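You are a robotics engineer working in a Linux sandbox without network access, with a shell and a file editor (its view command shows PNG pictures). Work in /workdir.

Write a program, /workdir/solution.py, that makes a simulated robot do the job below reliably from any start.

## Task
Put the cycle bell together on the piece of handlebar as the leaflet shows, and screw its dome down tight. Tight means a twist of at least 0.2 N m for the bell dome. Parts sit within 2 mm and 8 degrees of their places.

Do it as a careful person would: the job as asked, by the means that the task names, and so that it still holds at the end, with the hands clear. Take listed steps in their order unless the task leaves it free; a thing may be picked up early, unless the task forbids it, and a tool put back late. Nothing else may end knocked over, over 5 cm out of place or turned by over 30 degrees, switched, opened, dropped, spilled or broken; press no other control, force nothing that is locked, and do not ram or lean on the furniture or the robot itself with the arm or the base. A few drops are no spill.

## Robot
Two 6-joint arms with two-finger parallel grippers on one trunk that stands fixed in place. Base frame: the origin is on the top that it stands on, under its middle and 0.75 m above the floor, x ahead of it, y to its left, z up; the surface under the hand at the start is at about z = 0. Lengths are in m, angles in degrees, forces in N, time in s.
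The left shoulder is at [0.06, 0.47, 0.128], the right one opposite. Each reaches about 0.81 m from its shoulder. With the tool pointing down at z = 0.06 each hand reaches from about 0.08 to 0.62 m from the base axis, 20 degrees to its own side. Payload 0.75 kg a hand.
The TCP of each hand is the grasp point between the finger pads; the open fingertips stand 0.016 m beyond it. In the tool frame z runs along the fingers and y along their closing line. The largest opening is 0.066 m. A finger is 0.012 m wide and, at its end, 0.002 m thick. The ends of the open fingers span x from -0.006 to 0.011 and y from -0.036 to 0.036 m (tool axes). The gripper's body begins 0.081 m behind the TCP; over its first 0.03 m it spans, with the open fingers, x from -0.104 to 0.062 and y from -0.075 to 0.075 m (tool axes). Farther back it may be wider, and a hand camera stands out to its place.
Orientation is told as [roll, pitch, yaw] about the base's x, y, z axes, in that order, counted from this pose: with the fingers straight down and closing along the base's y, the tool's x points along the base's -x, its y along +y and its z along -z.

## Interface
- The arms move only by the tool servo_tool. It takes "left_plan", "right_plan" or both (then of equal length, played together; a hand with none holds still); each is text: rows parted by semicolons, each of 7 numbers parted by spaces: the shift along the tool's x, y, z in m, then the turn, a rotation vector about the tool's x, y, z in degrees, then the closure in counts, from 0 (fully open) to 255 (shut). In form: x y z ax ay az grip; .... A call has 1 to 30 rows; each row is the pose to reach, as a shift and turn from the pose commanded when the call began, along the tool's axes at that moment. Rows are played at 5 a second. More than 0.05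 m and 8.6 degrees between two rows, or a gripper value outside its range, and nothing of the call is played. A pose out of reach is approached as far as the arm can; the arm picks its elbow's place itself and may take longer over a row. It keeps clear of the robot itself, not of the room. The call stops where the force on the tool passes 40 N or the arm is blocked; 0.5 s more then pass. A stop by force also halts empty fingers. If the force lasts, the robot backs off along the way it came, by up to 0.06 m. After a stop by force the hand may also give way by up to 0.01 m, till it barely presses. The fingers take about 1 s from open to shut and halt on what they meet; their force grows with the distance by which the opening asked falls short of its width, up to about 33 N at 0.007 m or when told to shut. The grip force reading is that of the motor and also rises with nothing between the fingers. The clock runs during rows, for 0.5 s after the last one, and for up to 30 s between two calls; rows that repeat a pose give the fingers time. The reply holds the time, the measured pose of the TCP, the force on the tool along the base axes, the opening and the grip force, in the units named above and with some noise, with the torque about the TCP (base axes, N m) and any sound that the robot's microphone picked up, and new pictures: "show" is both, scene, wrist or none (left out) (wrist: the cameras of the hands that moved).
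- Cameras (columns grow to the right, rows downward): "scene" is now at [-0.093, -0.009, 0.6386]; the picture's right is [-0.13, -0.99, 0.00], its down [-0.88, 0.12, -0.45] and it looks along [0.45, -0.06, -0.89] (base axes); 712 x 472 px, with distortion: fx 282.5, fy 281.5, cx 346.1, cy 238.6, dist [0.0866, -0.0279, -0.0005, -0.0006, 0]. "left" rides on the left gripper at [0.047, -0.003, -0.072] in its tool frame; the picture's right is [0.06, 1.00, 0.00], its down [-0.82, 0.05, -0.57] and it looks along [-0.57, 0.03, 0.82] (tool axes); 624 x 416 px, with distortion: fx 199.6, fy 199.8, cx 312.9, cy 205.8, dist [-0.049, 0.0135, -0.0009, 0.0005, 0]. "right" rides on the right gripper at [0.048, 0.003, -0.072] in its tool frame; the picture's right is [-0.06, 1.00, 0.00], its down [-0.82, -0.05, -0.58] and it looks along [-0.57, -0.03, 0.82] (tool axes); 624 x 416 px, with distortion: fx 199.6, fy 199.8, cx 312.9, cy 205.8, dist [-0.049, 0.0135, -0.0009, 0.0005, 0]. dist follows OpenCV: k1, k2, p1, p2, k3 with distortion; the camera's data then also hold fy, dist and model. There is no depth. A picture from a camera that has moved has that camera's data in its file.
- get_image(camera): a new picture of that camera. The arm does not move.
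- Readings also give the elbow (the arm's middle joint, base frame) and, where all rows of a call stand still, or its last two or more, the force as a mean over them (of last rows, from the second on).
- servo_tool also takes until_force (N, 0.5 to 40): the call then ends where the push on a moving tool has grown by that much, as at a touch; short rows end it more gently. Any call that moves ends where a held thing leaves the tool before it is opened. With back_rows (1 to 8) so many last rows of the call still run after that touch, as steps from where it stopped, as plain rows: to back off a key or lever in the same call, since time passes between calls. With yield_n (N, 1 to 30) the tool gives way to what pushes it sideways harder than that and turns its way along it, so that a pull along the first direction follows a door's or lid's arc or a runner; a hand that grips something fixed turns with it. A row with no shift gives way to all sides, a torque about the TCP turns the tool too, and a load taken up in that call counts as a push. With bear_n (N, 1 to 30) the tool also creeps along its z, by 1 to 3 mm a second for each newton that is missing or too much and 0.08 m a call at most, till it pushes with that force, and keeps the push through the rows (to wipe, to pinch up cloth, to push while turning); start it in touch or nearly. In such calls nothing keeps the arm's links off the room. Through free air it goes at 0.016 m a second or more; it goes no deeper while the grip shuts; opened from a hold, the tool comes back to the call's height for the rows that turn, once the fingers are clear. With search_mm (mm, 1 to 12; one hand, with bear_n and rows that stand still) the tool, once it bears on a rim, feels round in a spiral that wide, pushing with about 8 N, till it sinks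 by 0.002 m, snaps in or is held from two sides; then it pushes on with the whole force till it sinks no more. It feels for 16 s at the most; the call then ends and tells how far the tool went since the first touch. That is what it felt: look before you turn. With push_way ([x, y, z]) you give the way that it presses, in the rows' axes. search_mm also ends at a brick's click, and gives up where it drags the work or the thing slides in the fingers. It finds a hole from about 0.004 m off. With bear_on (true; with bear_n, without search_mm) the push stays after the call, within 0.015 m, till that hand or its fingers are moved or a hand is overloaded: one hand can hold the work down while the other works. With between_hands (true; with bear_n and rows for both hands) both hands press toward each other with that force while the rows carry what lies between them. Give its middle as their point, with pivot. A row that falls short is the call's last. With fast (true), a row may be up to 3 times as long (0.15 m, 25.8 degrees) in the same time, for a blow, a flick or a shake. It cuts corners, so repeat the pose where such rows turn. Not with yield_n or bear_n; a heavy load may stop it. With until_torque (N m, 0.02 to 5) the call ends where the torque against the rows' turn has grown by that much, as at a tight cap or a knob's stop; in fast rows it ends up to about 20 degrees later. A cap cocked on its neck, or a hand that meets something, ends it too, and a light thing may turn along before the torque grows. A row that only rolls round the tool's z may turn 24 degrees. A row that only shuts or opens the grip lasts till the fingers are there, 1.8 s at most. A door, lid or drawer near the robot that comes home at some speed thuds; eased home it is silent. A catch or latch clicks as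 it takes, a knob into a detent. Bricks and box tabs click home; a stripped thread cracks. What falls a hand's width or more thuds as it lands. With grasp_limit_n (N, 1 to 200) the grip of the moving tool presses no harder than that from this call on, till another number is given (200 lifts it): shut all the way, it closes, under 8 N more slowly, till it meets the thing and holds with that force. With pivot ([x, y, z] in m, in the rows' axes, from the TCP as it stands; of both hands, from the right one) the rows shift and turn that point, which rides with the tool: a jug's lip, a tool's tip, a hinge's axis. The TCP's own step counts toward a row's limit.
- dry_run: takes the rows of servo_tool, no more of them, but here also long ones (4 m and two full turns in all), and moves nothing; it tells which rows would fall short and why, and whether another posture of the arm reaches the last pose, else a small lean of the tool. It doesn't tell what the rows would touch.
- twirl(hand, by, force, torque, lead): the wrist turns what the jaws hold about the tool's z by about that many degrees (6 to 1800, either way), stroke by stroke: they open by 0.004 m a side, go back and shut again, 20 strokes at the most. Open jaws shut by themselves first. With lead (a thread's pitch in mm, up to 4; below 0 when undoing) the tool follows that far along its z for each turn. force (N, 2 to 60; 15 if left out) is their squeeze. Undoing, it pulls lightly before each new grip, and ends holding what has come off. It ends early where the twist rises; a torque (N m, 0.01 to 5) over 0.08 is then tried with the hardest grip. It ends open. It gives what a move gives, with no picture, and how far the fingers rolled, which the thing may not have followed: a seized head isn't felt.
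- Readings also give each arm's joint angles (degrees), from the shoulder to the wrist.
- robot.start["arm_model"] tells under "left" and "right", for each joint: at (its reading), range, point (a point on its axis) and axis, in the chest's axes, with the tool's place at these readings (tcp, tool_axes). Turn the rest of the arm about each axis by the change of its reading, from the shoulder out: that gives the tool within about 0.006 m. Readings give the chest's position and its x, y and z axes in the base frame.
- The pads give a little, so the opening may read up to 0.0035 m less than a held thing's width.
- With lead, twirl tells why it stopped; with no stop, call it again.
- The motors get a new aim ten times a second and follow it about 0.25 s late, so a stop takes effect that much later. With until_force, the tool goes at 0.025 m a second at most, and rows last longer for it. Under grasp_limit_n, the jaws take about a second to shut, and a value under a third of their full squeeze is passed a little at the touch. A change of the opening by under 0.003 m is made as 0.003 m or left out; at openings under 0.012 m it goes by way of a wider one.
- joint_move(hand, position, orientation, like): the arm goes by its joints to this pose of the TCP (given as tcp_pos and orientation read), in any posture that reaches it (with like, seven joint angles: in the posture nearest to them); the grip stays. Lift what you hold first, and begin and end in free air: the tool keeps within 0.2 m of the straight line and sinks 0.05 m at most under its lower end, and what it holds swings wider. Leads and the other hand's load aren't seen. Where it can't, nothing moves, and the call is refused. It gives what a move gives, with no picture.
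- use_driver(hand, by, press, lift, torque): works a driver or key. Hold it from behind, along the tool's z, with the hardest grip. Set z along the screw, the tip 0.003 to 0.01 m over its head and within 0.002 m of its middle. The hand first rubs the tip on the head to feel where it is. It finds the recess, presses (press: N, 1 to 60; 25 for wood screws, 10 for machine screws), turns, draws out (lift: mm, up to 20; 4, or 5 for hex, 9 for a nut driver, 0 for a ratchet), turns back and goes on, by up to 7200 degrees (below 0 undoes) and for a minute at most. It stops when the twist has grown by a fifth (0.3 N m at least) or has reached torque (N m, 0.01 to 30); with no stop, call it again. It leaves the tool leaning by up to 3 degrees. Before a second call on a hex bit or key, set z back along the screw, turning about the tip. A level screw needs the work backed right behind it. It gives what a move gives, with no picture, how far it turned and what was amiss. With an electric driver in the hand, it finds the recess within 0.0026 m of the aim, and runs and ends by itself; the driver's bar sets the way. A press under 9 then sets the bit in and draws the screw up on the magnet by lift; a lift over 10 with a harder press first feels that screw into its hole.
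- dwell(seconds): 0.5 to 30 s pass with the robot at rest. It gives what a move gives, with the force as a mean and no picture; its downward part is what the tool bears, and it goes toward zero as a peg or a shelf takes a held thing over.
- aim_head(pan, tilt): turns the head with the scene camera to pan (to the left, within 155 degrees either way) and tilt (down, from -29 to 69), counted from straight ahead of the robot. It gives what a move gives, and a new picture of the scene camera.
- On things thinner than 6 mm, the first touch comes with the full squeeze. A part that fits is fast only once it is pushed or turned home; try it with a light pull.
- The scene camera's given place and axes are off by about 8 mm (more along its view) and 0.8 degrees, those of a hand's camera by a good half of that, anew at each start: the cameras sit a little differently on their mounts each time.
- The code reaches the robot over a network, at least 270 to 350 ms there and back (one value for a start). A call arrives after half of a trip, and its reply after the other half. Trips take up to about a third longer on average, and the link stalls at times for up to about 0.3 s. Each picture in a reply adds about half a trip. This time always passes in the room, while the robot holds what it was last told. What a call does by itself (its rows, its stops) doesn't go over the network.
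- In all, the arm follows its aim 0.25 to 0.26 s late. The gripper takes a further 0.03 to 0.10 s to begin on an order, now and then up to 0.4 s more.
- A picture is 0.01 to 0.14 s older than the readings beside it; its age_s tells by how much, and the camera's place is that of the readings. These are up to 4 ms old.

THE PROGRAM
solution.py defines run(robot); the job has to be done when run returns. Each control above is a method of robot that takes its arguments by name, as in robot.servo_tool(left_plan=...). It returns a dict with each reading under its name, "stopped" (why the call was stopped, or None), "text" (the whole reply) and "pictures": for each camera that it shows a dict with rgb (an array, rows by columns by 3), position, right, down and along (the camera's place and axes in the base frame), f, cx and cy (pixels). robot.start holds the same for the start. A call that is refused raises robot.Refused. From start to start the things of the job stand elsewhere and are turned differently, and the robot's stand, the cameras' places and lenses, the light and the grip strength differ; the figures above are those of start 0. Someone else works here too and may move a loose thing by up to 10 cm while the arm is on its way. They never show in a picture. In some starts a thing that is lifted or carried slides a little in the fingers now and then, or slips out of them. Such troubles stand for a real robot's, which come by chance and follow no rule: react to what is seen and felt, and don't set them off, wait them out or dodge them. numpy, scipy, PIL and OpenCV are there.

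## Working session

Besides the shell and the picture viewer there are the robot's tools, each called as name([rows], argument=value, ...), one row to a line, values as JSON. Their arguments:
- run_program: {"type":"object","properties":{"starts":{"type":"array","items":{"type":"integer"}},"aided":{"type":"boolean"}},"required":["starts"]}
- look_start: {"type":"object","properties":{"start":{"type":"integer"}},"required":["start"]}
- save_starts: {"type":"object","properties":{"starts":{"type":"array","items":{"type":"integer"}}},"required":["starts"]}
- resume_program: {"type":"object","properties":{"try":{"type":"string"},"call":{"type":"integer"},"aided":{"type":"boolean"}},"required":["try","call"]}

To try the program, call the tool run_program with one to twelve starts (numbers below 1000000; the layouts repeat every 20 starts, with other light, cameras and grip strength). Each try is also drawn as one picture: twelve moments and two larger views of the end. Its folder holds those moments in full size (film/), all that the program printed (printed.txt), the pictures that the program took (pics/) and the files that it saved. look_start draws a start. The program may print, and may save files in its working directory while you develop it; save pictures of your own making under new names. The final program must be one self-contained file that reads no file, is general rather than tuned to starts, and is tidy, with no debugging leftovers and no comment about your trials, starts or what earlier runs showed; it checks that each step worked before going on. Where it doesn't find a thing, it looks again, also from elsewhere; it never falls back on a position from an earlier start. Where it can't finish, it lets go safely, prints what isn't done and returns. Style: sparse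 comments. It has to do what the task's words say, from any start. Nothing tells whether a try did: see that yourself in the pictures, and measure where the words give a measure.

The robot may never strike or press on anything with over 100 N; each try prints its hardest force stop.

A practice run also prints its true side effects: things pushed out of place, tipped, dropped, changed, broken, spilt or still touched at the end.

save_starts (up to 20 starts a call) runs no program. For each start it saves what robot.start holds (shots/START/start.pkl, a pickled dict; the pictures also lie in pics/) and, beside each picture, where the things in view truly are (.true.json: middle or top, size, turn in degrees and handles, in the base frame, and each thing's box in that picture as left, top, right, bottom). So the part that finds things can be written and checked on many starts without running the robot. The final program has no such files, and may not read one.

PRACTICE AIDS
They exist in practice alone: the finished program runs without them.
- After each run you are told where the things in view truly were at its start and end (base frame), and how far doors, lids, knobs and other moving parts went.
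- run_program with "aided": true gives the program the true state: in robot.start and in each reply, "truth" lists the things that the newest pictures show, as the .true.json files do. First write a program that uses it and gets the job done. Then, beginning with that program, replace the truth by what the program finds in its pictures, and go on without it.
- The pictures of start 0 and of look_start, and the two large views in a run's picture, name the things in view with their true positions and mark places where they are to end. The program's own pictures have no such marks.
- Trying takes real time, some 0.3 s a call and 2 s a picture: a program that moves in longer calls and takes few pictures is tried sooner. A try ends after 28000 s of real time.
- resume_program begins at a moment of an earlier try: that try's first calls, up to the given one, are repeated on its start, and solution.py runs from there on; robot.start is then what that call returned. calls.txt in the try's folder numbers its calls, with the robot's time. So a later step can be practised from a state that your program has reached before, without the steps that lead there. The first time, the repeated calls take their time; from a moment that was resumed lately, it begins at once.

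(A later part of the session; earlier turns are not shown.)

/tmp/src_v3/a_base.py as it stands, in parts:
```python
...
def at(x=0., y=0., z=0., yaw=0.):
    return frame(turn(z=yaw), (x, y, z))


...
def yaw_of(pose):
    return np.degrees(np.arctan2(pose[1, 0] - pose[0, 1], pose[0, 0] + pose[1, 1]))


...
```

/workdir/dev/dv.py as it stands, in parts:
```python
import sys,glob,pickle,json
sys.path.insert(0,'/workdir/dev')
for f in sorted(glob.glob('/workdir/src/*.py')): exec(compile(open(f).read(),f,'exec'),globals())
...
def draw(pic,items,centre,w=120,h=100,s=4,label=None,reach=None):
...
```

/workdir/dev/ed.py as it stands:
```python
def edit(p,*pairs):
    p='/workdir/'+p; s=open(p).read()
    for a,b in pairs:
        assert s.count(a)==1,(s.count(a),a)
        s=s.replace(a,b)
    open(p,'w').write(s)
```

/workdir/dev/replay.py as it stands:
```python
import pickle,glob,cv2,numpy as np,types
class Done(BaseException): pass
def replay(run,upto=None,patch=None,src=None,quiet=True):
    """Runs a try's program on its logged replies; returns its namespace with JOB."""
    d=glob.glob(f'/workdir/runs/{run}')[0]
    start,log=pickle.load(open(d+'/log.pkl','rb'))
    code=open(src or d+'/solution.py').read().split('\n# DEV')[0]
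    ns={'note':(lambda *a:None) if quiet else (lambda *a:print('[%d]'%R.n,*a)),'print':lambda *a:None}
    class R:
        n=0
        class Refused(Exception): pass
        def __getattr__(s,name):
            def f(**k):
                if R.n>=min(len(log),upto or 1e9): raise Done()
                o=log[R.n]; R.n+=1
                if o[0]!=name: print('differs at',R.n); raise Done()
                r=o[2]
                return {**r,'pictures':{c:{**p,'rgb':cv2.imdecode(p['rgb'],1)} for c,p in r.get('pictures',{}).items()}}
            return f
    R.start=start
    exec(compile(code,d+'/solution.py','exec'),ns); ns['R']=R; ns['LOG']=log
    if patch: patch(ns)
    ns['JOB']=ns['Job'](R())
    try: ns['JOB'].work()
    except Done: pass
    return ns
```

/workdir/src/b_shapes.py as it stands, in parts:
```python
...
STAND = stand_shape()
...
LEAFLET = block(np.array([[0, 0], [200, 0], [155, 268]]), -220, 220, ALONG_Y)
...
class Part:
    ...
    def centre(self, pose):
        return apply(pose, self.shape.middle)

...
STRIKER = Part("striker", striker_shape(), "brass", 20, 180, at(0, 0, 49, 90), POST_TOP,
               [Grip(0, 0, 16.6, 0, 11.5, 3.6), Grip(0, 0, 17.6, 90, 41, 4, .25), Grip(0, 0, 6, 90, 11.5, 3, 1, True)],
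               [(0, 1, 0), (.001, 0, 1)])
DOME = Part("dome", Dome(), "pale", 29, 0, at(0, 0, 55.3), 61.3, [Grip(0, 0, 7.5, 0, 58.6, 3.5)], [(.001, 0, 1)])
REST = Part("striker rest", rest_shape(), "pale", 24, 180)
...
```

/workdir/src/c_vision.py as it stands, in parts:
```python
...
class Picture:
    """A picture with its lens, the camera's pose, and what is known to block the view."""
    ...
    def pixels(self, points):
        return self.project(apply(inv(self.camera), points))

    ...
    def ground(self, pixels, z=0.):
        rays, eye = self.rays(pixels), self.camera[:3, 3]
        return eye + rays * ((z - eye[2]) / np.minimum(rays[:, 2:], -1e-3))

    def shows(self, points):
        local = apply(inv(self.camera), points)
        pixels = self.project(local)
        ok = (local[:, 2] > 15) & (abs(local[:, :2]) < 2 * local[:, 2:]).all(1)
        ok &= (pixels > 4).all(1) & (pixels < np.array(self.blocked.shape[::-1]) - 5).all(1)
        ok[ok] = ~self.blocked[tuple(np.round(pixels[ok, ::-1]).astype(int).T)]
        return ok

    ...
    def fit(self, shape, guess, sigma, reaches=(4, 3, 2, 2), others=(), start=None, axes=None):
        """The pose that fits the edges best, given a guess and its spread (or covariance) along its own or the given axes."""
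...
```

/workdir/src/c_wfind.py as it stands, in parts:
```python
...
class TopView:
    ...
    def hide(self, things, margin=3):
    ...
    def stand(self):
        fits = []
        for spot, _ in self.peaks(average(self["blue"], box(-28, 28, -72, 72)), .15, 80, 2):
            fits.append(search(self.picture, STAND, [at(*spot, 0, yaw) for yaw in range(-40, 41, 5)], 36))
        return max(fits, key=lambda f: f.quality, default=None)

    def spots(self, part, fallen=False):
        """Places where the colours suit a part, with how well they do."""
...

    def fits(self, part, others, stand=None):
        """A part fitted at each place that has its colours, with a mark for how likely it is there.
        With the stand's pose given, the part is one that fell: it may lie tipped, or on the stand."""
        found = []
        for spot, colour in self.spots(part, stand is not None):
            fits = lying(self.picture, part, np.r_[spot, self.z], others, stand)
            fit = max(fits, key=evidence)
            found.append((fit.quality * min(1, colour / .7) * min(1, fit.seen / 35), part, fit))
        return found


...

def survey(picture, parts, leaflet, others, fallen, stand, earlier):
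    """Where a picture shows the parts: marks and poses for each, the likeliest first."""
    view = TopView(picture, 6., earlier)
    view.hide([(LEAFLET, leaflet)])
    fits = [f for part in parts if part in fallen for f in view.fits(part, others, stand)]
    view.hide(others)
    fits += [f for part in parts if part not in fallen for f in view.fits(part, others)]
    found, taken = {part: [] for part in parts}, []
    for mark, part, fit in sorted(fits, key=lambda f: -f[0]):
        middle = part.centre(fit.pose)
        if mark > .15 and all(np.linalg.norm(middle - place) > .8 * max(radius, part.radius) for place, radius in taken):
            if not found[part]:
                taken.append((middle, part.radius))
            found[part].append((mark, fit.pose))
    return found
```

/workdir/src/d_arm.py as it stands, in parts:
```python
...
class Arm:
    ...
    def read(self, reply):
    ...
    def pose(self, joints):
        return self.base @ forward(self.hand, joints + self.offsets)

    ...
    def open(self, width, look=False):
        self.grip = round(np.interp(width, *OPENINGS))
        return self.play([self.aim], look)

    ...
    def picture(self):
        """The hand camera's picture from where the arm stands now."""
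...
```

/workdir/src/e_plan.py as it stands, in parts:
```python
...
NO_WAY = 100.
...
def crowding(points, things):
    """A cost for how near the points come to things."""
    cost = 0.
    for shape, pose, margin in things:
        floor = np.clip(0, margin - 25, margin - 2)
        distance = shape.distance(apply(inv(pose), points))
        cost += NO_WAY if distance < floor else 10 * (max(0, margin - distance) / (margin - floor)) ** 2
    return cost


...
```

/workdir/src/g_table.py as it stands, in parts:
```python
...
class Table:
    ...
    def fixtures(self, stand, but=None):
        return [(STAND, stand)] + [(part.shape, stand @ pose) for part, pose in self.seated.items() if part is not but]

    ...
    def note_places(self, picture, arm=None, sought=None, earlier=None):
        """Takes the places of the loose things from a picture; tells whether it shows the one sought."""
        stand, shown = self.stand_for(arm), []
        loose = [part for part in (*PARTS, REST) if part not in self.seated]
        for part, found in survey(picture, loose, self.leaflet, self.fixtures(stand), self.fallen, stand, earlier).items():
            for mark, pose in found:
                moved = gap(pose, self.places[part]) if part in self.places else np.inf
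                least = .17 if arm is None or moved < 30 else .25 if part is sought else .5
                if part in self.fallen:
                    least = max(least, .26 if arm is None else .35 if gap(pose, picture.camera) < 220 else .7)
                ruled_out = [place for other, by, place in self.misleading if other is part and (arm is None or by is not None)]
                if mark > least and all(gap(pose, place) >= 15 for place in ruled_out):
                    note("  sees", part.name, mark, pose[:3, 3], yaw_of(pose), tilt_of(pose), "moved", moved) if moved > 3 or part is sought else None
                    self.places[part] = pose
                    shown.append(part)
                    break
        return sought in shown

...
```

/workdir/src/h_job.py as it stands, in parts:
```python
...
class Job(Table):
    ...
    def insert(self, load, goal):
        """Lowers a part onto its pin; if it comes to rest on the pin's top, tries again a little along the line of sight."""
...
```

run_program(starts=[2000,2001,2002,2003,2004,2005,2006,2007,2008,2019])

```text
start 2000: the program ran to its end; ended at 621 s after 239 calls; force stops 0; side effects: none; picture: runs/037_start2000/film.png
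truly, at the start (base frame, m): red thumb lever middle [0.385, 0.186, 0.008], turned -175.0 degrees; cream gear wheel middle [0.201, 0.15, 0.005], turned 69.0 degrees; blue gear bridge middle [0.416, -0.118, 0.003], turned -88.0 degrees; bell striker middle [0.354, -0.156, 0.011], turned -21.0 degrees; bell dome middle [0.306, 0.148, 0.015], turned -46.0 degrees; striker rest middle [0.335, -0.23, 0.01], turned -90.0 degrees; bell leaflet middle [0.644, -0.035, 0.133], turned -92.0 degrees; scrap tray middle [0.37, 0.52, 0.013], turned -90.0 degrees
truly, at the end (base frame, m): red thumb lever middle [0.351, -0.023, 0.054], turned -88.0 degrees; bell dome middle [0.375, -0.02, 0.068], turned -43.0 degrees; striker rest middle [0.335, -0.23, 0.01], turned -90.0 degrees; scrap tray middle [0.37, 0.52, 0.013], turned -90.0 degrees; new seal middle [0.28, 0.6, 0.007], turned -90.0 degrees; cracked seal middle [0.465, 0.59, 0.007], turned -90.0 degrees
The bell is together; its dome took a twist of 0.39 N m.

start 2001: the program ran to its end; ended at 828 s after 298 calls; force stops 0; side effects: none; picture: runs/037_start2001/film.png
truly, at the start (base frame, m): red thumb lever middle [0.506, -0.05, 0.008], turned 2.0 degrees; cream gear wheel middle [0.32, 0.238, 0.005], turned 69.0 degrees; blue gear bridge middle [0.446, 0.026, 0.003], turned -48.0 degrees; bell striker middle [0.495, 0.073, 0.011], turned 44.0 degrees; bell dome middle [0.277, -0.063, 0.015], turned -24.0 degrees; striker rest middle [0.335, -0.18, 0.01], turned -90.0 degrees; bell leaflet middle [0.646, 0.118, 0.133], turned -91.0 degrees
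truly, at the end (base frame, m): red thumb lever middle [0.351, 0.027, 0.054], turned -90.0 degrees; bell dome middle [0.375, 0.03, 0.068], turned -64.0 degrees; striker rest middle [0.335, -0.18, 0.01], turned -90.0 degrees; scrap tray middle [0.37, 0.57, 0.013], turned -90.0 degrees; new seal middle [0.28, 0.65, 0.007], turned -90.0 degrees; cracked seal middle [0.465, 0.64, 0.007], turned -90.0 degrees; bell leaflet middle [0.646, 0.118, 0.133], turned -91.0 degrees
Trouble: the gear bridge does not go onto its pin.
The bell is together; its dome took a twist of 0.53 N m.

start 2002: the program ran to its end; ended at 768 s after 273 calls; force stops 0; side effects: none; picture: runs/037_start2002/film.png
truly, at the start (base frame, m): red thumb lever middle [0.184, 0.078, 0.008], turned 133.0 degrees; cream gear wheel middle [0.404, 0.088, 0.005], turned -111.0 degrees; blue gear bridge middle [0.253, -0.1, 0.003], turned -110.0 degrees; bell striker middle [0.344, 0.172, 0.011], turned 21.0 degrees; bell dome middle [0.331, -0.267, 0.015], turned 38.0 degrees; striker rest middle [0.285, -0.18, 0.01], turned -90.0 degrees; bell leaflet middle [0.531, 0.069, 0.133], turned -91.0 degrees
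truly, at the end (base frame, m): red thumb lever middle [0.301, 0.027, 0.054], turned -90.0 degrees; bell dome middle [0.325, 0.03, 0.068], turned 46.0 degrees; scrap tray middle [0.32, 0.57, 0.013], turned -90.0 degrees; striker rest middle [0.285, -0.18, 0.01], turned -90.0 degrees; cracked seal middle [0.415, 0.64, 0.007], turned -90.0 degrees; new seal middle [0.23, 0.65, 0.007], turned -90.0 degrees; bell leaflet middle [0.531, 0.069, 0.133], turned -91.0 degrees
Trouble: the gear wheel has moved.
The bell is together; its dome took a twist of 0.52 N m.

start 2003: the program ran to its end; ended at 594 s after 215 calls; force stops 0; side effects: none; picture: runs/037_start2003/film.png
truly, at the start (base frame, m): red thumb lever middle [0.26, 0.124, 0.008], turned -165.0 degrees; cream gear wheel middle [0.311, 0.085, 0.005], turned -25.0 degrees; blue gear bridge middle [0.193, -0.028, 0.003], turned -32.0 degrees; bell striker middle [0.213, -0.149, 0.011], turned -153.0 degrees; bell dome middle [0.123, -0.173, 0.015], turned 127.0 degrees; bell leaflet middle [0.52, -0.078, 0.133], turned -89.0 degrees; striker rest middle [0.235, -0.23, 0.01], turned -90.0 degrees
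truly, at the end (base frame, m): red thumb lever middle [0.251, -0.024, 0.054], turned -87.0 degrees; cream gear wheel middle [0.275, -0.035, 0.051], turned -37.0 degrees; blue gear bridge middle [0.266, -0.029, 0.059], turned 146.0 degrees; bell striker middle [0.275, -0.02, 0.06], turned 90.0 degrees; bell dome middle [0.275, -0.02, 0.068], turned 104.0 degrees; scrap tray middle [0.27, 0.52, 0.013], turned -90.0 degrees; striker rest middle [0.235, -0.23, 0.01], turned -90.0 degrees; cracked seal middle [0.365, 0.59, 0.007], turned -90.0 degrees; new seal middle [0.18, 0.6, 0.007], turned -90.0 degrees; bell leaflet middle [0.52, -0.078, 0.133], turned -89.0 degrees; pump leaflet middle [0.539, 0.71, 0.133], turned -90.0 degrees
Trouble: the thumb lever has moved.
The bell is together; its dome took a twist of 0.51 N m.

start 2004: the program ran to its end; ended at 567 s after 222 calls; force stops 0; side effects: none; picture: runs/037_start2004/film.png
truly, at the start (base frame, m): red thumb lever middle [0.274, 0.089, 0.008], turned 63.0 degrees; cream gear wheel middle [0.481, -0.018, 0.005], turned 26.0 degrees; blue gear bridge middle [0.441, -0.083, 0.003], turned -78.0 degrees; bell striker middle [0.485, 0.083, 0.011], turned 27.0 degrees; bell dome middle [0.214, -0.072, 0.015], turned 37.0 degrees; striker rest middle [0.335, -0.18, 0.01], turned -90.0 degrees; bell leaflet middle [0.644, 0.005, 0.133], turned -90.0 degrees
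truly, at the end (base frame, m): red thumb lever middle [0.351, 0.027, 0.054], turned -88.0 degrees; bell dome middle [0.375, 0.03, 0.068], turned 44.0 degrees; striker rest middle [0.335, -0.18, 0.01], turned -90.0 degrees; scrap tray middle [0.37, 0.57, 0.013], turned -90.0 degrees; new seal middle [0.28, 0.65, 0.007], turned -90.0 degrees; cracked seal middle [0.465, 0.64, 0.007], turned -90.0 degrees
The bell is together; its dome took a twist of 0.44 N m.

start 2005: the program ran to its end; ended at 653 s after 241 calls; force stops 0; side effects: none; picture: runs/037_start2005/film.png
truly, at the start (base frame, m): red thumb lever middle [0.407, 0.059, 0.008], turned -5.0 degrees; cream gear wheel middle [0.24, 0.069, 0.005], turned -100.0 degrees; blue gear bridge middle [0.362, -0.058, 0.003], turned -71.0 degrees; bell striker middle [0.423, -0.075, 0.011], turned -3.0 degrees; bell dome middle [0.134, 0.086, 0.015], turned -131.0 degrees; striker rest middle [0.285, -0.18, 0.01], turned -90.0 degrees; bell leaflet middle [0.566, -0.062, 0.133], turned -91.0 degrees
truly, at the end (base frame, m): red thumb lever middle [0.301, 0.027, 0.054], turned -91.0 degrees; bell dome middle [0.325, 0.03, 0.068], turned -112.0 degrees; scrap tray middle [0.32, 0.57, 0.013], turned -90.0 degrees; striker rest middle [0.285, -0.18, 0.01], turned -90.0 degrees; cracked seal middle [0.415, 0.64, 0.007], turned -90.0 degrees; new seal middle [0.23, 0.65, 0.007], turned -90.0 degrees; bell leaflet middle [0.566, -0.062, 0.133], turned -91.0 degrees
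The bell is together; its dome took a twist of 0.53 N m.

start 2006: the program ran to its end; ended at 569 s after 214 calls; force stops 0; side effects: none; picture: runs/037_start2006/film.png
truly, at the start (base frame, m): red thumb lever middle [0.358, -0.091, 0.008], turned -4.0 degrees; cream gear wheel middle [0.149, 0.075, 0.005], turned -156.0 degrees; blue gear bridge middle [0.358, -0.215, 0.003], turned -75.0 degrees; bell striker middle [0.087, -0.058, 0.011], turned -83.0 degrees; bell dome middle [0.347, -0.306, 0.015], turned -140.0 degrees; bell leaflet middle [0.533, -0.051, 0.133], turned -87.0 degrees; striker rest middle [0.235, -0.28, 0.01], turned -90.0 degrees
truly, at the end (base frame, m): red thumb lever middle [0.251, -0.073, 0.054], turned -90.0 degrees; blue gear bridge middle [0.265, -0.078, 0.06], turned -34.0 degrees; bell dome middle [0.275, -0.07, 0.068], turned -112.0 degrees; scrap tray middle [0.27, 0.47, 0.013], turned -90.0 degrees; striker rest middle [0.235, -0.28, 0.01], turned -90.0 degrees; cracked seal middle [0.365, 0.54, 0.007], turned -90.0 degrees; new seal middle [0.18, 0.55, 0.007], turned -90.0 degrees; pump leaflet middle [0.538, 0.66, 0.133], turned -90.0 degrees; bell leaflet middle [0.533, -0.051, 0.133], turned -87.0 degrees
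The bell is together; its dome took a twist of 0.51 N m.

start 2007: the program ran to its end; ended at 584 s after 214 calls; force stops 0; side effects: none; picture: runs/037_start2007/film.png
truly, at the start (base frame, m): red thumb lever middle [0.448, 0.25, 0.008], turned -163.0 degrees; cream gear wheel middle [0.256, 0.14, 0.005], turned 74.0 degrees; blue gear bridge middle [0.462, -0.124, 0.003], turned -80.0 degrees; bell striker middle [0.391, -0.257, 0.011], turned -129.0 degrees; bell dome middle [0.276, -0.029, 0.015], turned -173.0 degrees; striker rest middle [0.335, -0.18, 0.01], turned -90.0 degrees; bell leaflet middle [0.629, -0.026, 0.133], turned -92.0 degrees
truly, at the end (base frame, m): red thumb lever middle [0.351, 0.027, 0.054], turned -89.0 degrees; bell dome middle [0.375, 0.03, 0.068], turned 177.0 degrees; striker rest middle [0.335, -0.18, 0.01], turned -90.0 degrees; scrap tray middle [0.37, 0.57, 0.013], turned -90.0 degrees; new seal middle [0.28, 0.65, 0.007], turned -90.0 degrees; cracked seal middle [0.465, 0.64, 0.007], turned -90.0 degrees
The bell is together; its dome took a twist of 0.53 N m.

start 2008: the program ran to its end; ended at 725 s after 269 calls; force stops 0; side effects: none; picture: runs/037_start2008/film.png
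truly, at the start (base frame, m): red thumb lever middle [0.258, 0.02, 0.008], turned 115.0 degrees; cream gear wheel middle [0.475, -0.019, 0.005], turned -16.0 degrees; blue gear bridge middle [0.324, 0.011, 0.003], turned -93.0 degrees; bell striker middle [0.477, 0.025, 0.011], turned -151.0 degrees; bell dome middle [0.385, 0.163, 0.015], turned -40.0 degrees; striker rest middle [0.335, -0.18, 0.01], turned -90.0 degrees; bell leaflet middle [0.637, -0.006, 0.133], turned -88.0 degrees
truly, at the end (base frame, m): red thumb lever middle [0.351, 0.027, 0.054], turned -91.0 degrees; bell dome middle [0.375, 0.03, 0.068], turned -73.0 degrees; striker rest middle [0.335, -0.18, 0.01], turned -90.0 degrees; scrap tray middle [0.37, 0.57, 0.013], turned -90.0 degrees; new seal middle [0.28, 0.65, 0.007], turned -90.0 degrees; cracked seal middle [0.465, 0.64, 0.007], turned -90.0 degrees
Trouble: the thumb lever has moved.
The bell is together; its dome took a twist of 0.53 N m.

start 2019: the program ran to its end; ended at 541 s after 197 calls; force stops 0; side effects: none; picture: runs/037_start2019/film.png
truly, at the start (base frame, m): red thumb lever middle [0.316, 0.211, 0.008], turned -61.0 degrees; cream gear wheel middle [0.063, 0.082, 0.005], turned -28.0 degrees; blue gear bridge middle [0.217, -0.094, 0.003], turned -45.0 degrees; bell striker middle [0.37, -0.141, 0.011], turned 34.0 degrees; bell dome middle [0.164, 0.213, 0.015], turned 149.0 degrees; bell leaflet middle [0.467, 0.108, 0.133], turned -91.0 degrees; striker rest middle [0.185, -0.18, 0.01], turned -90.0 degrees; scrap tray middle [0.22, 0.57, 0.013], turned -90.0 degrees
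truly, at the end (base frame, m): red thumb lever middle [0.201, 0.027, 0.054], turned -89.0 degrees; bell dome middle [0.225, 0.03, 0.068], turned 140.0 degrees; scrap tray middle [0.22, 0.57, 0.013], turned -90.0 degrees; striker rest middle [0.185, -0.18, 0.01], turned -90.0 degrees; bell leaflet middle [0.469, 0.112, 0.133], turned -91.0 degrees; cracked seal middle [0.315, 0.64, 0.007], turned -90.0 degrees; pump leaflet middle [0.488, 0.76, 0.133], turned -90.0 degrees
The bell is together; its dome took a twist of 0.47 N m.
```

```bash
cd /workdir; cat > /tmp/v.py <<'E'
import sys; sys.path.insert(0,'/workdir/dev')
from replay import *
exec(open('/workdir/dev/dv.py').read())
ns=replay('033_start1019',114); J=ns['JOB']; arm=J.arms[1]; pic=arm.picture()
S=ns['STRIKER']
true=at(369.5,-149.7,0,34)
print(J.places[S][:3,3],yaw_of(J.places[S]))
f=pic.fit(S.shape,true,(3,3,1,.3,.3,5)); print(f.quality,f.seen,f.pose[:3,3])
v=ns['TopView'](pic,6.); v.hide([(ns['LEAFLET'],J.leaflet)]); v.hide(J.fixtures(arm.stand)); print(v.spots(S)); print([(m,ft.pose[:2,3],yaw_of(ft.pose),ft.quality) for m,_,ft in v.fits(S,J.fixtures(arm.stand))])
a=draw(pic,[(S.shape,f.pose),(S.shape,J.places[S])],true[:3,3],156,104,4)
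cv2.imwrite('/tmp/v114.png',np.hstack([np.clip(pic.rgb,0,255).astype('uint8'),np.array(a)[:416,:624]])[...,::-1])
E
OMP_NUM_THREADS=1 python3 /tmp/v.py
```

```text
[ 367.69 -168.69    0.01] 136.52445437229025
0.5776602413804847 212.97703248862996 [ 369.28 -150.01   -0.11]
[(array([ 372., -164.]), np.float32(0.6907239)), (array([ 388., -120.]), np.float32(0.44823653)), (array([ 428., -124.]), np.float32(0.24279676)), (array([ 428., -164.]), np.float32(0.14771229))]
[(np.float64(0.21663440178298032), array([ 367.69, -168.69]), np.float64(136.52445437229025), np.float64(0.21954369450092734)), (np.float64(0.10543131478301689), array([ 372.55, -129.74]), np.float64(127.52691266187489), np.float64(0.16464950356249256)), (np.float64(0.03752739916887247), array([ 415.77, -125.36]), np.float64(-1.6149158466936933), np.float64(0.10819411121618525)), (np.float64(0.012963884130516475), array([ 417.29, -168.35]), np.float64(113.42651447138124), np.float64(0.06143509520495748))]
```

View /tmp/v114.png

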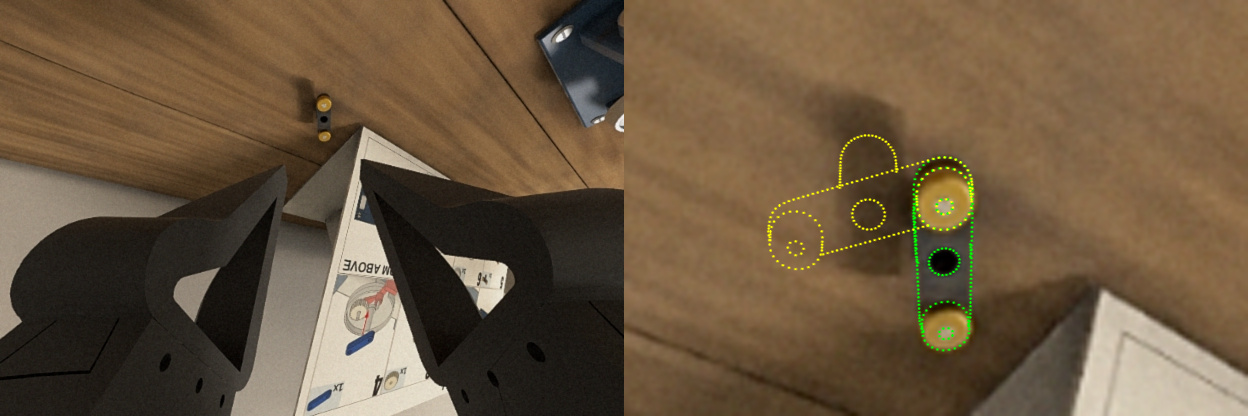

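```bash
cd /workdir; rm -rf /tmp/src_v5; cp -r src /tmp/src_v5; python3 - <<'E'
import sys; sys.path.insert(0,'dev')
from ed import edit
edit('src/c_wfind.py',
('''    def fits(self, part, others, stand=None):
        """A part fitted at each place that has its colours, with a mark for how likely it is there.
        With the stand's pose given, the part is one that fell: it may lie tipped, or on the stand."""
        found = []
        for spot, colour in self.spots(part, stand is not None):
''','''    def fits(self, part, others, stand=None, known=None):
        """A part fitted at each place that has its colours and at its known pose, with a mark for how likely it is there.
        With the stand's pose given, the part is one that fell: it may lie tipped, or on the stand."""
        found, spots = [], self.spots(part, stand is not None)
        if known is not None and self.picture.shows(part.centre(known)[None])[0]:
            spots.append((self.picture.ground(self.picture.pixels(part.centre(known)), self.z)[0, :2], .5))
        for spot, colour in spots:
'''),
("def survey(picture, parts, leaflet, others, fallen, stand, earlier):","def survey(picture, parts, leaflet, others, fallen, stand, earlier, known):"),
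("if part not in fallen for f in view.fits(part, others)]","if part not in fallen for f in view.fits(part, others, known=known.get(part))]"))
edit('src/g_table.py',
('''        for part, found in survey(picture, loose, self.leaflet, self.fixtures(stand), self.fallen, stand, earlier).items():
''','''        known = {} if arm is None else {sought: self.places.get(sought)}
        for part, found in survey(picture, loose, self.leaflet, self.fixtures(stand), self.fallen, stand, earlier, known).items():
'''))
edit('src/e_plan.py',
('''        cost += NO_WAY if distance < floor else 10 * (max(0, margin - distance) / (margin - floor)) ** 2
''','''        weight = 25 if shape is LEAFLET else 10
        cost += NO_WAY if distance < floor else weight * (max(0, margin - distance) / (margin - floor)) ** 2
'''))
E
dev/build.sh; cat > /tmp/v2.py <<'E'
import sys; sys.path.insert(0,'/workdir/dev')
from replay import *
ns=replay('033_start1019',114); J=ns['JOB']; pic=J.arms[1].picture(); old=ns
exec(open('/workdir/dev/dv.py').read())
P=Picture.__new__(Picture); P.__dict__.update(pic.__dict__)
st=J.arms[1].stand
print({p.name:[(round(m,2),q[:2,3],round(yaw_of(q))) for m,q in f] for p,f in survey(P,[STRIKER,DOME,REST],J.leaflet,[(STAND,st)],set(),st,None,{STRIKER:at(378.7,-153.5,0,34)}).items()})
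E
OMP_NUM_THREADS=1 python3 /tmp/v2.py; OMP_NUM_THREADS=1 timeout 500 python3 /tmp/p.py | cut -c1-190
```

```text
{'striker': [(np.float64(0.41), array([ 369.23, -150.05]), 34), (np.float64(0.22), array([ 367.69, -168.69]), 137)], 'dome': [(np.float64(0.25), array([ 621.67, -295.08]), 0), (np.float64(0.24), array([ 624.21, -396.35]), 0), (np.float64(0.19), array([ 590.44, -350.94]), 0)], 'striker rest': [(np.float64(0.2), array([ 614.02, -355.42]), 93), (np.float64(0.18), array([ 614.59, -403.11]), 94)]}
[276, 30, 210, 77, 30]
 0 | L3.5 g0 l-12 | L3.7 g0 l-12 | R4.0 g90 l0 | R1.9 g90 l0 | L1.0 g0 l-12 6s
 1 | R6.8 g180 l12 | L1.6 g0 l0 | L3.9 g90 l0 | L8.0 g90 l-24 | L0.0 g0 l0 7s
 2 | R2.7 g180 l0 | L3.9 g0 l12 | R2.7 g90 l0 | L1.9 g90 l0 | R0.5 g0 l0 8s
 3 | L3.1 g180 l0 | L0.5 g0 l0 | L6.2 g90 l12 | R3.0 g90 l0 | R0.0 g0 l0 8s
 4 | L2.7 g180 l0 | R3.0 g0 l12 | R5.9 g90 l-12 | L2.4 g90 l0 | L0.0 g0 l0 7s
 5 | L2.7 g180 l0 | L0.5 g0 l0 | R7.9 g0 l0 >t0 R2.5 g90 l0 | R3.3 g90 l0 | L0.0 g0 l0 9s
 6 | R2.9 g180 l0 | R0.8 g0 l0 | R2.8 g90 l0 | R3.5 g90 l12 | R0.0 g0 l0 7s
 7 | L2.9 g180 l0 | L0.5 g0 l0 | R6.9 g90 l-12 | R4.5 g90 l12 | L0.0 g0 l0 7s
 8 | L2.8 g180 l0 | R2.9 g0 l12 | R10.5 g90 l24 >t0 L2.7 g90 l0 | L3.4 g90 l-12 | L0.0 g0 l0 8s
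 9 | L5.0 g340 l-12 | R1.8 g0 l0 | R2.5 g90 l0 | R2.0 g90 l0 | R0.0 g0 l0 6s
10 | R2.8 g180 l0 | L1.6 g0 l0 | R8.0 g0 l12 | R3.2 g90 l0 | R0.2 g0 l0 9s
11 | L2.8 g180 l0 | L1.7 g0 l12 | L2.9 g90 l0 | L3.6 g90 l0 | L0.2 g0 l0 8s
12 | R2.8 g180 l0 | R0.8 g0 l0 | R2.6 g90 l0 | R1.9 g90 l0 | L1.0 g0 l0 8s
13 | L2.9 g180 l0 | R1.9 g0 l0 | L2.9 g90 l0 | L2.0 g90 l0 | L0.1 g0 l0 8s
14 | R3.2 g180 l0 | R0.9 g0 l0 | R13.4 g0 l12 | R4.4 g90 l12 | R0.2 g0 l0 8s
15 | L2.7 g180 l0 | L0.8 g0 l0 | R3.6 g90 l0 | L2.0 g90 l0 | L0.0 g0 l0 8s
16 | R4.1 g180 l12 | R4.8 g0 l36 | R2.5 g90 l0 | R1.9 g90 l0 | R0.0 g0 l0 6s
17 | R2.9 g180 l0 | L5.1 g0 l-12 | R2.5 g90 l0 | L3.6 g90 l12 | R0.0 g0 l0 7s
18 | R4.8 g20 l0 | R0.8 g0 l0 | R2.6 g90 l0 | R2.0 g90 l0 | R0.0 g0 l0 8s
19 | L3.5 g180 l0 | L3.4 g0 l12 | L3.2 g90 l0 | R13.6 g0 l24 >t0 L2.1 g90 l0 | L0.0 g0 l0 9s
```

run_program(starts=[359,379,399,419,361,381,401,362,371,370], aided=true)

```text
start 359: the program ran to its end; ended at 636 s after 235 calls; force stops 0; side effects: none; picture: runs/038_start359/film.png
truly, at the start (base frame, m): red thumb lever middle [0.316, 0.211, 0.008], turned -61.0 degrees; cream gear wheel middle [0.063, 0.082, 0.005], turned -28.0 degrees; blue gear bridge middle [0.217, -0.094, 0.003], turned -45.0 degrees; bell striker middle [0.37, -0.141, 0.011], turned 34.0 degrees; bell dome middle [0.164, 0.213, 0.015], turned 149.0 degrees; bell leaflet middle [0.467, 0.108, 0.133], turned -91.0 degrees; striker rest middle [0.185, -0.18, 0.01], turned -90.0 degrees
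truly, at the end (base frame, m): red thumb lever middle [0.201, 0.027, 0.054], turned -86.0 degrees; bell dome middle [0.225, 0.03, 0.068], turned 136.0 degrees; scrap tray middle [0.22, 0.57, 0.013], turned -90.0 degrees; striker rest middle [0.185, -0.18, 0.01], turned -90.0 degrees; cracked seal middle [0.315, 0.64, 0.007], turned -90.0 degrees; bell leaflet middle [0.467, 0.108, 0.133], turned -91.0 degrees; new seal middle [0.13, 0.65, 0.007], turned -90.0 degrees; pump leaflet middle [0.488, 0.76, 0.133], turned -90.0 degrees
The bell is together; its dome took a twist of 0.54 N m.
calls 235 pics 101 t 636.0 cpu 63

start 379: the program ran to its end; ended at 626 s after 230 calls; force stops 0; side effects: none; picture: runs/038_start379/film.png
truly, at the start (base frame, m): red thumb lever middle [0.316, 0.211, 0.008], turned -61.0 degrees; cream gear wheel middle [0.063, 0.082, 0.005], turned -28.0 degrees; blue gear bridge middle [0.217, -0.094, 0.003], turned -45.0 degrees; bell striker middle [0.37, -0.141, 0.011], turned 34.0 degrees; bell dome middle [0.164, 0.213, 0.015], turned 149.0 degrees; bell leaflet middle [0.467, 0.108, 0.133], turned -91.0 degrees; striker rest middle [0.185, -0.18, 0.01], turned -90.0 degrees; scrap tray middle [0.22, 0.57, 0.013], turned -90.0 degrees
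truly, at the end (base frame, m): red thumb lever middle [0.2, 0.027, 0.054], turned -90.0 degrees; bell dome middle [0.225, 0.03, 0.068], turned 154.0 degrees; scrap tray middle [0.22, 0.57, 0.013], turned -90.0 degrees; striker rest middle [0.185, -0.18, 0.01], turned -90.0 degrees; bell leaflet middle [0.467, 0.108, 0.133], turned -91.0 degrees; cracked seal middle [0.315, 0.64, 0.007], turned -90.0 degrees; new seal middle [0.13, 0.65, 0.007], turned -90.0 degrees; pump leaflet middle [0.488, 0.76, 0.133], turned -90.0 degrees
The bell is together; its dome took a twist of 0.55 N m.
calls 230 pics 104 t 625.7 cpu 62

start 399: the program ran to its end; ended at 670 s after 251 calls; force stops 0; side effects: none; picture: runs/038_start399/film.png
truly, at the start (base frame, m): red thumb lever middle [0.316, 0.211, 0.008], turned -61.0 degrees; cream gear wheel middle [0.063, 0.082, 0.005], turned -28.0 degrees; blue gear bridge middle [0.217, -0.094, 0.003], turned -45.0 degrees; bell striker middle [0.37, -0.142, 0.011], turned 34.0 degrees; bell dome middle [0.164, 0.213, 0.015], turned 149.0 degrees; bell leaflet middle [0.467, 0.108, 0.133], turned -92.0 degrees; striker rest middle [0.185, -0.18, 0.01], turned -90.0 degrees
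truly, at the end (base frame, m): red thumb lever middle [0.201, 0.027, 0.054], turned -86.0 degrees; bell dome middle [0.225, 0.03, 0.068], turned 154.0 degrees; scrap tray middle [0.22, 0.57, 0.013], turned -90.0 degrees; striker rest middle [0.185, -0.18, 0.01], turned -90.0 degrees; bell leaflet middle [0.467, 0.108, 0.133], turned -92.0 degrees; cracked seal middle [0.315, 0.64, 0.007], turned -90.0 degrees; new seal middle [0.13, 0.65, 0.007], turned -90.0 degrees; pump leaflet middle [0.489, 0.76, 0.133], turned -90.0 degrees
Trouble: the dome has moved.
The bell is together; its dome took a twist of 0.58 N m.
calls 251 pics 104 t 670.2 cpu 67

start 419: the program ran to its end; ended at 680 s after 246 calls; force stops 0; side effects: none; picture: runs/038_start419/film.png
truly, at the start (base frame, m): red thumb lever middle [0.316, 0.211, 0.008], turned -61.0 degrees; cream gear wheel middle [0.063, 0.082, 0.005], turned -28.0 degrees; blue gear bridge middle [0.217, -0.094, 0.003], turned -45.0 degrees; bell striker middle [0.37, -0.142, 0.011], turned 34.0 degrees; bell dome middle [0.164, 0.213, 0.015], turned 149.0 degrees; bell leaflet middle [0.467, 0.108, 0.133], turned -92.0 degrees; striker rest middle [0.185, -0.18, 0.01], turned -90.0 degrees; scrap tray middle [0.22, 0.57, 0.013], turned -90.0 degrees
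truly, at the end (base frame, m): red thumb lever middle [0.201, 0.027, 0.054], turned -89.0 degrees; bell dome middle [0.225, 0.03, 0.068], turned 143.0 degrees; scrap tray middle [0.22, 0.57, 0.013], turned -90.0 degrees; striker rest middle [0.185, -0.18, 0.01], turned -90.0 degrees; bell leaflet middle [0.467, 0.108, 0.133], turned -92.0 degrees; cracked seal middle [0.315, 0.64, 0.007], turned -90.0 degrees; new seal middle [0.13, 0.65, 0.007], turned -90.0 degrees; pump leaflet middle [0.489, 0.76, 0.133], turned -90.0 degrees
Trouble: the dome has moved.
The bell is together; its dome took a twist of 0.66 N m.
calls 246 pics 104 t 679.8 cpu 70

start 361: the program ran to its end; ended at 743 s after 272 calls; force stops 0; side effects: none; picture: runs/038_start361/film.png
truly, at the start (base frame, m): red thumb lever middle [0.506, -0.05, 0.008], turned 2.0 degrees; cream gear wheel middle [0.32, 0.238, 0.005], turned 69.0 degrees; blue gear bridge middle [0.446, 0.026, 0.003], turned -48.0 degrees; bell striker middle [0.495, 0.073, 0.011], turned 44.0 degrees; bell dome middle [0.277, -0.063, 0.015], turned -24.0 degrees; striker rest middle [0.335, -0.18, 0.01], turned -90.0 degrees; bell leaflet middle [0.646, 0.118, 0.133], turned -91.0 degrees
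truly, at the end (base frame, m): red thumb lever middle [0.351, 0.027, 0.054], turned -90.0 degrees; bell dome middle [0.375, 0.03, 0.068], turned 5.0 degrees; striker rest middle [0.335, -0.18, 0.01], turned -90.0 degrees; scrap tray middle [0.37, 0.57, 0.013], turned -90.0 degrees; new seal middle [0.28, 0.65, 0.007], turned -90.0 degrees; cracked seal middle [0.465, 0.64, 0.007], turned -90.0 degrees; bell leaflet middle [0.646, 0.118, 0.133], turned -91.0 degrees
Trouble: the thumb lever has moved.
The bell is together; its dome took a twist of 0.43 N m.
calls 272 pics 129 t 742.3 cpu 71

start 381: the program ran to its end; ended at 721 s after 262 calls; force stops 0; side effects: none; picture: runs/038_start381/film.png
truly, at the start (base frame, m): red thumb lever middle [0.506, -0.051, 0.008], turned 2.0 degrees; cream gear wheel middle [0.32, 0.238, 0.005], turned 69.0 degrees; blue gear bridge middle [0.446, 0.026, 0.003], turned -48.0 degrees; bell striker middle [0.495, 0.073, 0.011], turned 44.0 degrees; bell dome middle [0.277, -0.063, 0.015], turned -24.0 degrees; striker rest middle [0.335, -0.18, 0.01], turned -90.0 degrees; bell leaflet middle [0.646, 0.118, 0.133], turned -91.0 degrees; scrap tray middle [0.37, 0.57, 0.013], turned -90.0 degrees
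truly, at the end (base frame, m): red thumb lever middle [0.351, 0.027, 0.054], turned -90.0 degrees; bell dome middle [0.375, 0.03, 0.068], turned 6.0 degrees; striker rest middle [0.335, -0.18, 0.01], turned -90.0 degrees; scrap tray middle [0.37, 0.57, 0.013], turned -90.0 degrees; new seal middle [0.28, 0.65, 0.007], turned -90.0 degrees; cracked seal middle [0.465, 0.64, 0.007], turned -90.0 degrees; bell leaflet middle [0.646, 0.118, 0.133], turned -91.0 degrees
Trouble: the thumb lever is not properly in the fingers.
The bell is together; its dome took a twist of 0.43 N m.
calls 262 pics 102 t 720.5 cpu 79

start 401: the program ran to its end; ended at 733 s after 271 calls; force stops 0; side effects: none; picture: runs/038_start401/film.png
truly, at the start (base frame, m): red thumb lever middle [0.506, -0.051, 0.008], turned 2.0 degrees; cream gear wheel middle [0.32, 0.238, 0.005], turned 69.0 degrees; blue gear bridge middle [0.446, 0.026, 0.003], turned -48.0 degrees; bell striker middle [0.495, 0.073, 0.011], turned 44.0 degrees; bell dome middle [0.277, -0.063, 0.015], turned -24.0 degrees; striker rest middle [0.335, -0.18, 0.01], turned -90.0 degrees; bell leaflet middle [0.646, 0.118, 0.133], turned -91.0 degrees; scrap tray middle [0.37, 0.57, 0.013], turned -90.0 degrees
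truly, at the end (base frame, m): red thumb lever middle [0.351, 0.027, 0.054], turned -89.0 degrees; bell dome middle [0.375, 0.03, 0.068], turned 10.0 degrees; striker rest middle [0.335, -0.18, 0.01], turned -90.0 degrees; scrap tray middle [0.37, 0.57, 0.013], turned -90.0 degrees; new seal middle [0.28, 0.65, 0.007], turned -90.0 degrees; cracked seal middle [0.465, 0.64, 0.007], turned -90.0 degrees; bell leaflet middle [0.646, 0.118, 0.133], turned -91.0 degrees
Trouble: the thumb lever has moved.
The bell is together; its dome took a twist of 0.49 N m.
calls 271 pics 128 t 733.1 cpu 66

start 362: the program ran to its end; ended at 570 s after 222 calls; force stops 0; side effects: none; picture: runs/038_start362/film.png
truly, at the start (base frame, m): red thumb lever middle [0.184, 0.078, 0.008], turned 133.0 degrees; cream gear wheel middle [0.404, 0.088, 0.005], turned -111.0 degrees; blue gear bridge middle [0.253, -0.1, 0.003], turned -110.0 degrees; bell striker middle [0.344, 0.172, 0.011], turned 21.0 degrees; bell dome middle [0.331, -0.267, 0.015], turned 38.0 degrees; bell leaflet middle [0.531, 0.069, 0.133], turned -91.0 degrees; striker rest middle [0.285, -0.18, 0.01], turned -90.0 degrees
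truly, at the end (base frame, m): red thumb lever middle [0.301, 0.027, 0.054], turned -88.0 degrees; bell dome middle [0.325, 0.03, 0.068], turned 66.0 degrees; scrap tray middle [0.32, 0.57, 0.013], turned -90.0 degrees; striker rest middle [0.285, -0.18, 0.01], turned -90.0 degrees; cracked seal middle [0.415, 0.64, 0.007], turned -90.0 degrees; new seal middle [0.23, 0.65, 0.007], turned -90.0 degrees; bell leaflet middle [0.531, 0.069, 0.133], turned -91.0 degrees
The bell is together; its dome took a twist of 0.55 N m.
calls 222 pics 95 t 569.6 cpu 53

start 371: the program ran to its end; ended at 573 s after 212 calls; force stops 0; side effects: none; picture: runs/038_start371/film.png
truly, at the start (base frame, m): red thumb lever middle [0.261, 0.229, 0.008], turned -62.0 degrees; cream gear wheel middle [0.211, -0.118, 0.005], turned 39.0 degrees; blue gear bridge middle [0.285, -0.017, 0.003], turned -107.0 degrees; bell striker middle [0.172, 0.095, 0.011], turned 82.0 degrees; bell dome middle [0.021, 0.147, 0.015], turned 39.0 degrees; bell leaflet middle [0.463, 0.069, 0.133], turned -94.0 degrees; striker rest middle [0.185, -0.18, 0.01], turned -90.0 degrees; scrap tray middle [0.22, 0.57, 0.013], turned -90.0 degrees
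truly, at the end (base frame, m): red thumb lever middle [0.201, 0.027, 0.054], turned -89.0 degrees; bell dome middle [0.225, 0.03, 0.068], turned -31.0 degrees; scrap tray middle [0.22, 0.57, 0.013], turned -90.0 degrees; striker rest middle [0.185, -0.18, 0.01], turned -90.0 degrees; cracked seal middle [0.315, 0.64, 0.007], turned -90.0 degrees; bell leaflet middle [0.463, 0.069, 0.133], turned -94.0 degrees; new seal middle [0.13, 0.65, 0.007], turned -90.0 degrees; pump leaflet middle [0.489, 0.76, 0.133], turned -90.0 degrees
The bell is together; its dome took a twist of 0.50 N m.
calls 212 pics 88 t 572.5 cpu 54

start 370: the program ran to its end; ended at 998 s after 334 calls; force stops 0; side effects: none; picture: runs/038_start370/film.png
truly, at the start (base frame, m): red thumb lever middle [0.188, -0.147, 0.008], turned 41.0 degrees; cream gear wheel middle [0.275, 0.183, 0.005], turned -119.0 degrees; blue gear bridge middle [0.242, -0.107, 0.003], turned -71.0 degrees; bell striker middle [0.284, -0.038, 0.011], turned 38.0 degrees; bell dome middle [0.015, -0.151, 0.015], turned 100.0 degrees; bell leaflet middle [0.449, -0.011, 0.133], turned -90.0 degrees; striker rest middle [0.185, -0.23, 0.01], turned -90.0 degrees
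truly, at the end (base frame, m): red thumb lever middle [0.201, -0.023, 0.054], turned -87.0 degrees; bell dome middle [0.225, -0.02, 0.068], turned -33.0 degrees; scrap tray middle [0.22, 0.52, 0.013], turned -90.0 degrees; striker rest middle [0.185, -0.23, 0.01], turned -90.0 degrees; cracked seal middle [0.315, 0.59, 0.007], turned -90.0 degrees; new seal middle [0.13, 0.6, 0.007], turned -90.0 degrees; pump leaflet middle [0.488, 0.71, 0.133], turned -90.0 degrees; bell leaflet middle [0.449, -0.011, 0.133], turned -90.0 degrees
Trouble: the dome has moved.
Trouble: the right hand has no clear way.
Trouble: the right hand was stopped on its way.
The bell is together; its dome took a twist of 0.53 N m.
calls 334 pics 141 t 997.7 cpu 122
```

```bash
cd /workdir; python3 dev/check.py 038; grep -h "TROUBLE" runs/038_*/notes.txt; for s in 359 379 399 419; do grep -h "plan" runs/038_start$s/notes.txt | grep "16.6\|17.6" | cut -c1-150; echo; done
```

```text
038_start359 |lev 0.0 +4 t3 @34 |gea 1.0 +0 t1 @69 |bri 0.9 +0 t2 @103 |str 0.0 +0 t0 @146 |dom 0.0 +0 t0 @166 F15 [0.59] RELAY:2
038_start361 |lev 0.0 +0 t3 @48 |gea 1.0 +0 t0 @93 |bri 0.9 +0 t2 @148 |str 0.0 +0 t0 @179 |dom 0.0 +0 t0 @203 F15 [0.51] NOT IN:3 SLID:2 STRAIGHTEN:1 RELAY:3 TROUBLE:1
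038_start362 |lev 0.0 +2 t3 @30 |gea 1.0 +0 t2 @70 |bri 0.9 +0 t2 @98 |str 0.0 +0 t0 @123 |dom 0.0 +0 t0 @145 F16 [0.62] NOT IN:1
038_start370 |lev 0.0 +3 t3 @35 |gea 1.0 +0 t0 @74 |bri 0.9 +0 t2 @101 |str 0.0 +0 t0 @127 |dom 0.0 +0 t0 @262 F16 [0.6] NOT IN:1 SLID:1 RELAY:1 TROUBLE:3 STOPPED:2 examined:5
038_start371 |lev 0.0 +1 t3 @33 |gea 1.0 +0 t0 @64/66 |bri 0.9 +0 t2 @90 |str 0.0 +0 t0 @118 |dom 0.0 +0 t0 @146 F12 [0.57]
038_start379 |lev 1.0 +0 t1 @31 |gea 1.0 +0 t0 @62 |bri 0.9 +0 t0 @89 |str 0.0 +0 t0 @140 |dom 0.0 +0 t0 @164 F13 [0.6] RELAY:1
038_start381 |lev 0.0 +0 t3 @55/57 |gea 0.0 +0 t1 @89 |bri 0.9 +0 t2 @137 |str 0.0 +0 t0 @164 |dom 0.0 +0 t0 @188 F18 [0.52] RELAY:2 TROUBLE:1 examined:1
038_start399 |lev 0.0 +4 t3 @32 |gea 1.0 +0 t1 @63 |bri 0.9 +0 t2 @93 |str 0.0 +0 t0 @138 |dom 0.0 +0 t0 @176 F16 [0.65] RELAY:2 TROUBLE:1
038_start401 |lev 0.0 +1 t3 @43 |gea 0.0 +0 t0 @89 |bri 0.9 +0 t2 @141 |str 0.0 +0 t0 @170 |dom 0.0 +0 t0 @202 F16 [0.56] NOT IN:2 RELAY:3 TROUBLE:1
038_start419 |lev 0.0 +1 t3 @30 |gea 0.0 +0 t1 @59 |bri 0.9 +0 t2 @97 |str 0.0 +0 t0 @141 |dom 0.0 +0 t0 @179 F15 [0.71] SLID:1 RELAY:2 TROUBLE:1
[19] TROUBLE the thumb lever has moved
[141] TROUBLE the dome has moved
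[159] TROUBLE the right hand has no clear way
[193] TROUBLE the right hand was stopped on its way
[26] TROUBLE the thumb lever is not properly in the fingers
[150] TROUBLE the dome has moved
[18] TROUBLE the thumb lever has moved
[153] TROUBLE the dome has moved
[90]  plan right final 2.57 (0, 0, 3.15, 90, 31, 2.6, 0, False, 0) lean 0 open 45 costs 0.04 2.53 [216.66  14.78]
[112]  plan right RELAY to tilt 0 12.04 (0, 0, 16.6, 0, 11.5, 3.6, 0, False, 0) lean 24 open 25.50 costs 4.94 1.01 [125.   0.]
[116]  plan right RELAY to tilt 0 10.34 (0, 0, 16.6, 0, 11.5, 3.6, 0, False, 0) lean 24 open 25.50 costs 3.24 1.01 [125.   0.]
[130]  plan right final 2.08 (0, 0, 17.6, 90, 41, 4, 0.25, False, 0) lean 0 open 55 costs 0.41 1.67 [226.15  23.29]
[133]  plan right final 2.08 (0, 0, 17.6, 90, 41, 4, 0.25, False, 0) lean 0 open 55 costs 0.41 1.67 [226.15  23.29]

[68]  plan left final 3.16 (0, 0, 3.15, 90, 31, 2.6, 0, False, 0) lean 0 open 45 costs 0.56 2.60 [216.65  14.82]
[71]  plan left final 3.56 (0, 0, 3.15, 90, 31, 2.6, 0, False, 0) lean 0 open 45 costs 0.96 2.60 [216.65  14.82]
[98]  plan right final 11.44 (0, 0, 16.6, 0, 11.5, 3.6, 0, False, 0) lean 12 open 25.50 costs 5.49 4.95 [226.18  23.29]
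[110]  plan right RELAY to tilt 0 9.13 (0, 0, 16.6, 0, 11.5, 3.6, 0, False, 0) lean 24 open 25.50 costs 2.03 1.01 [125.   0.]
[124]  plan right final 2.09 (0, 0, 17.6, 90, 41, 4, 0.25, False, 0) lean 0 open 55 costs 0.41 1.67 [226.18  23.29]
[127]  plan right final 2.09 (0, 0, 17.6, 90, 41, 4, 0.25, False, 0) lean 0 open 55 costs 0.41 1.67 [226.18  23.29]

[80]  plan right final 2.57 (0, 0, 3.15, 90, 31, 2.6, 0, False, 0) lean 0 open 45 costs 0.04 2.53 [216.66  14.64]
[101]  plan right RELAY to tilt 0 11.06 (0, 0, 16.6, 0, 11.5, 3.6, 0, False, 0) lean 24 open 25.50 costs 3.96 1.01 [125.   0.]
[105]  plan right RELAY to tilt 0 10.74 (0, 0, 16.6, 0, 11.5, 3.6, 0, False, 0) lean 24 open 25.50 costs 3.64 1.01 [125.   0.]
[121]  plan right final 2.09 (0, 0, 17.6, 90, 41, 4, 0.25, False, 0) lean 0 open 55 costs 0.41 1.67 [226.05  23.26]
[124]  plan right final 2.09 (0, 0, 17.6, 90, 41, 4, 0.25, False, 0) lean 0 open 55 costs 0.41 1.67 [226.05  23.26]

[68]  plan right final 3.58 (0, 0, 3.15, 90, 31, 2.6, 0, False, 0) lean 0 open 45 costs 0.05 2.53 [216.69  14.9 ]
[105]  plan right RELAY to tilt 0 10.90 (0, 0, 16.6, 0, 11.5, 3.6, 0, False, 0) lean 12 open 25.50 costs 4.30 0.51 [125.   0.]
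[109]  plan right RELAY to tilt 0 10.90 (0, 0, 16.6, 0, 11.5, 3.6, 0, False, 0) lean 24 open 25.50 costs 3.81 1.01 [125.   0.]
[125]  plan right final 2.09 (0, 0, 17.6, 90, 41, 4, 0.25, False, 0) lean 0 open 55 costs 0.41 1.67 [226.28  23.3 ]
[128]  plan right final 2.09 (0, 0, 17.6, 90, 41, 4, 0.25, False, 0) lean 0 open 55 costs 0.42 1.67 [226.28  23.3 ]
```

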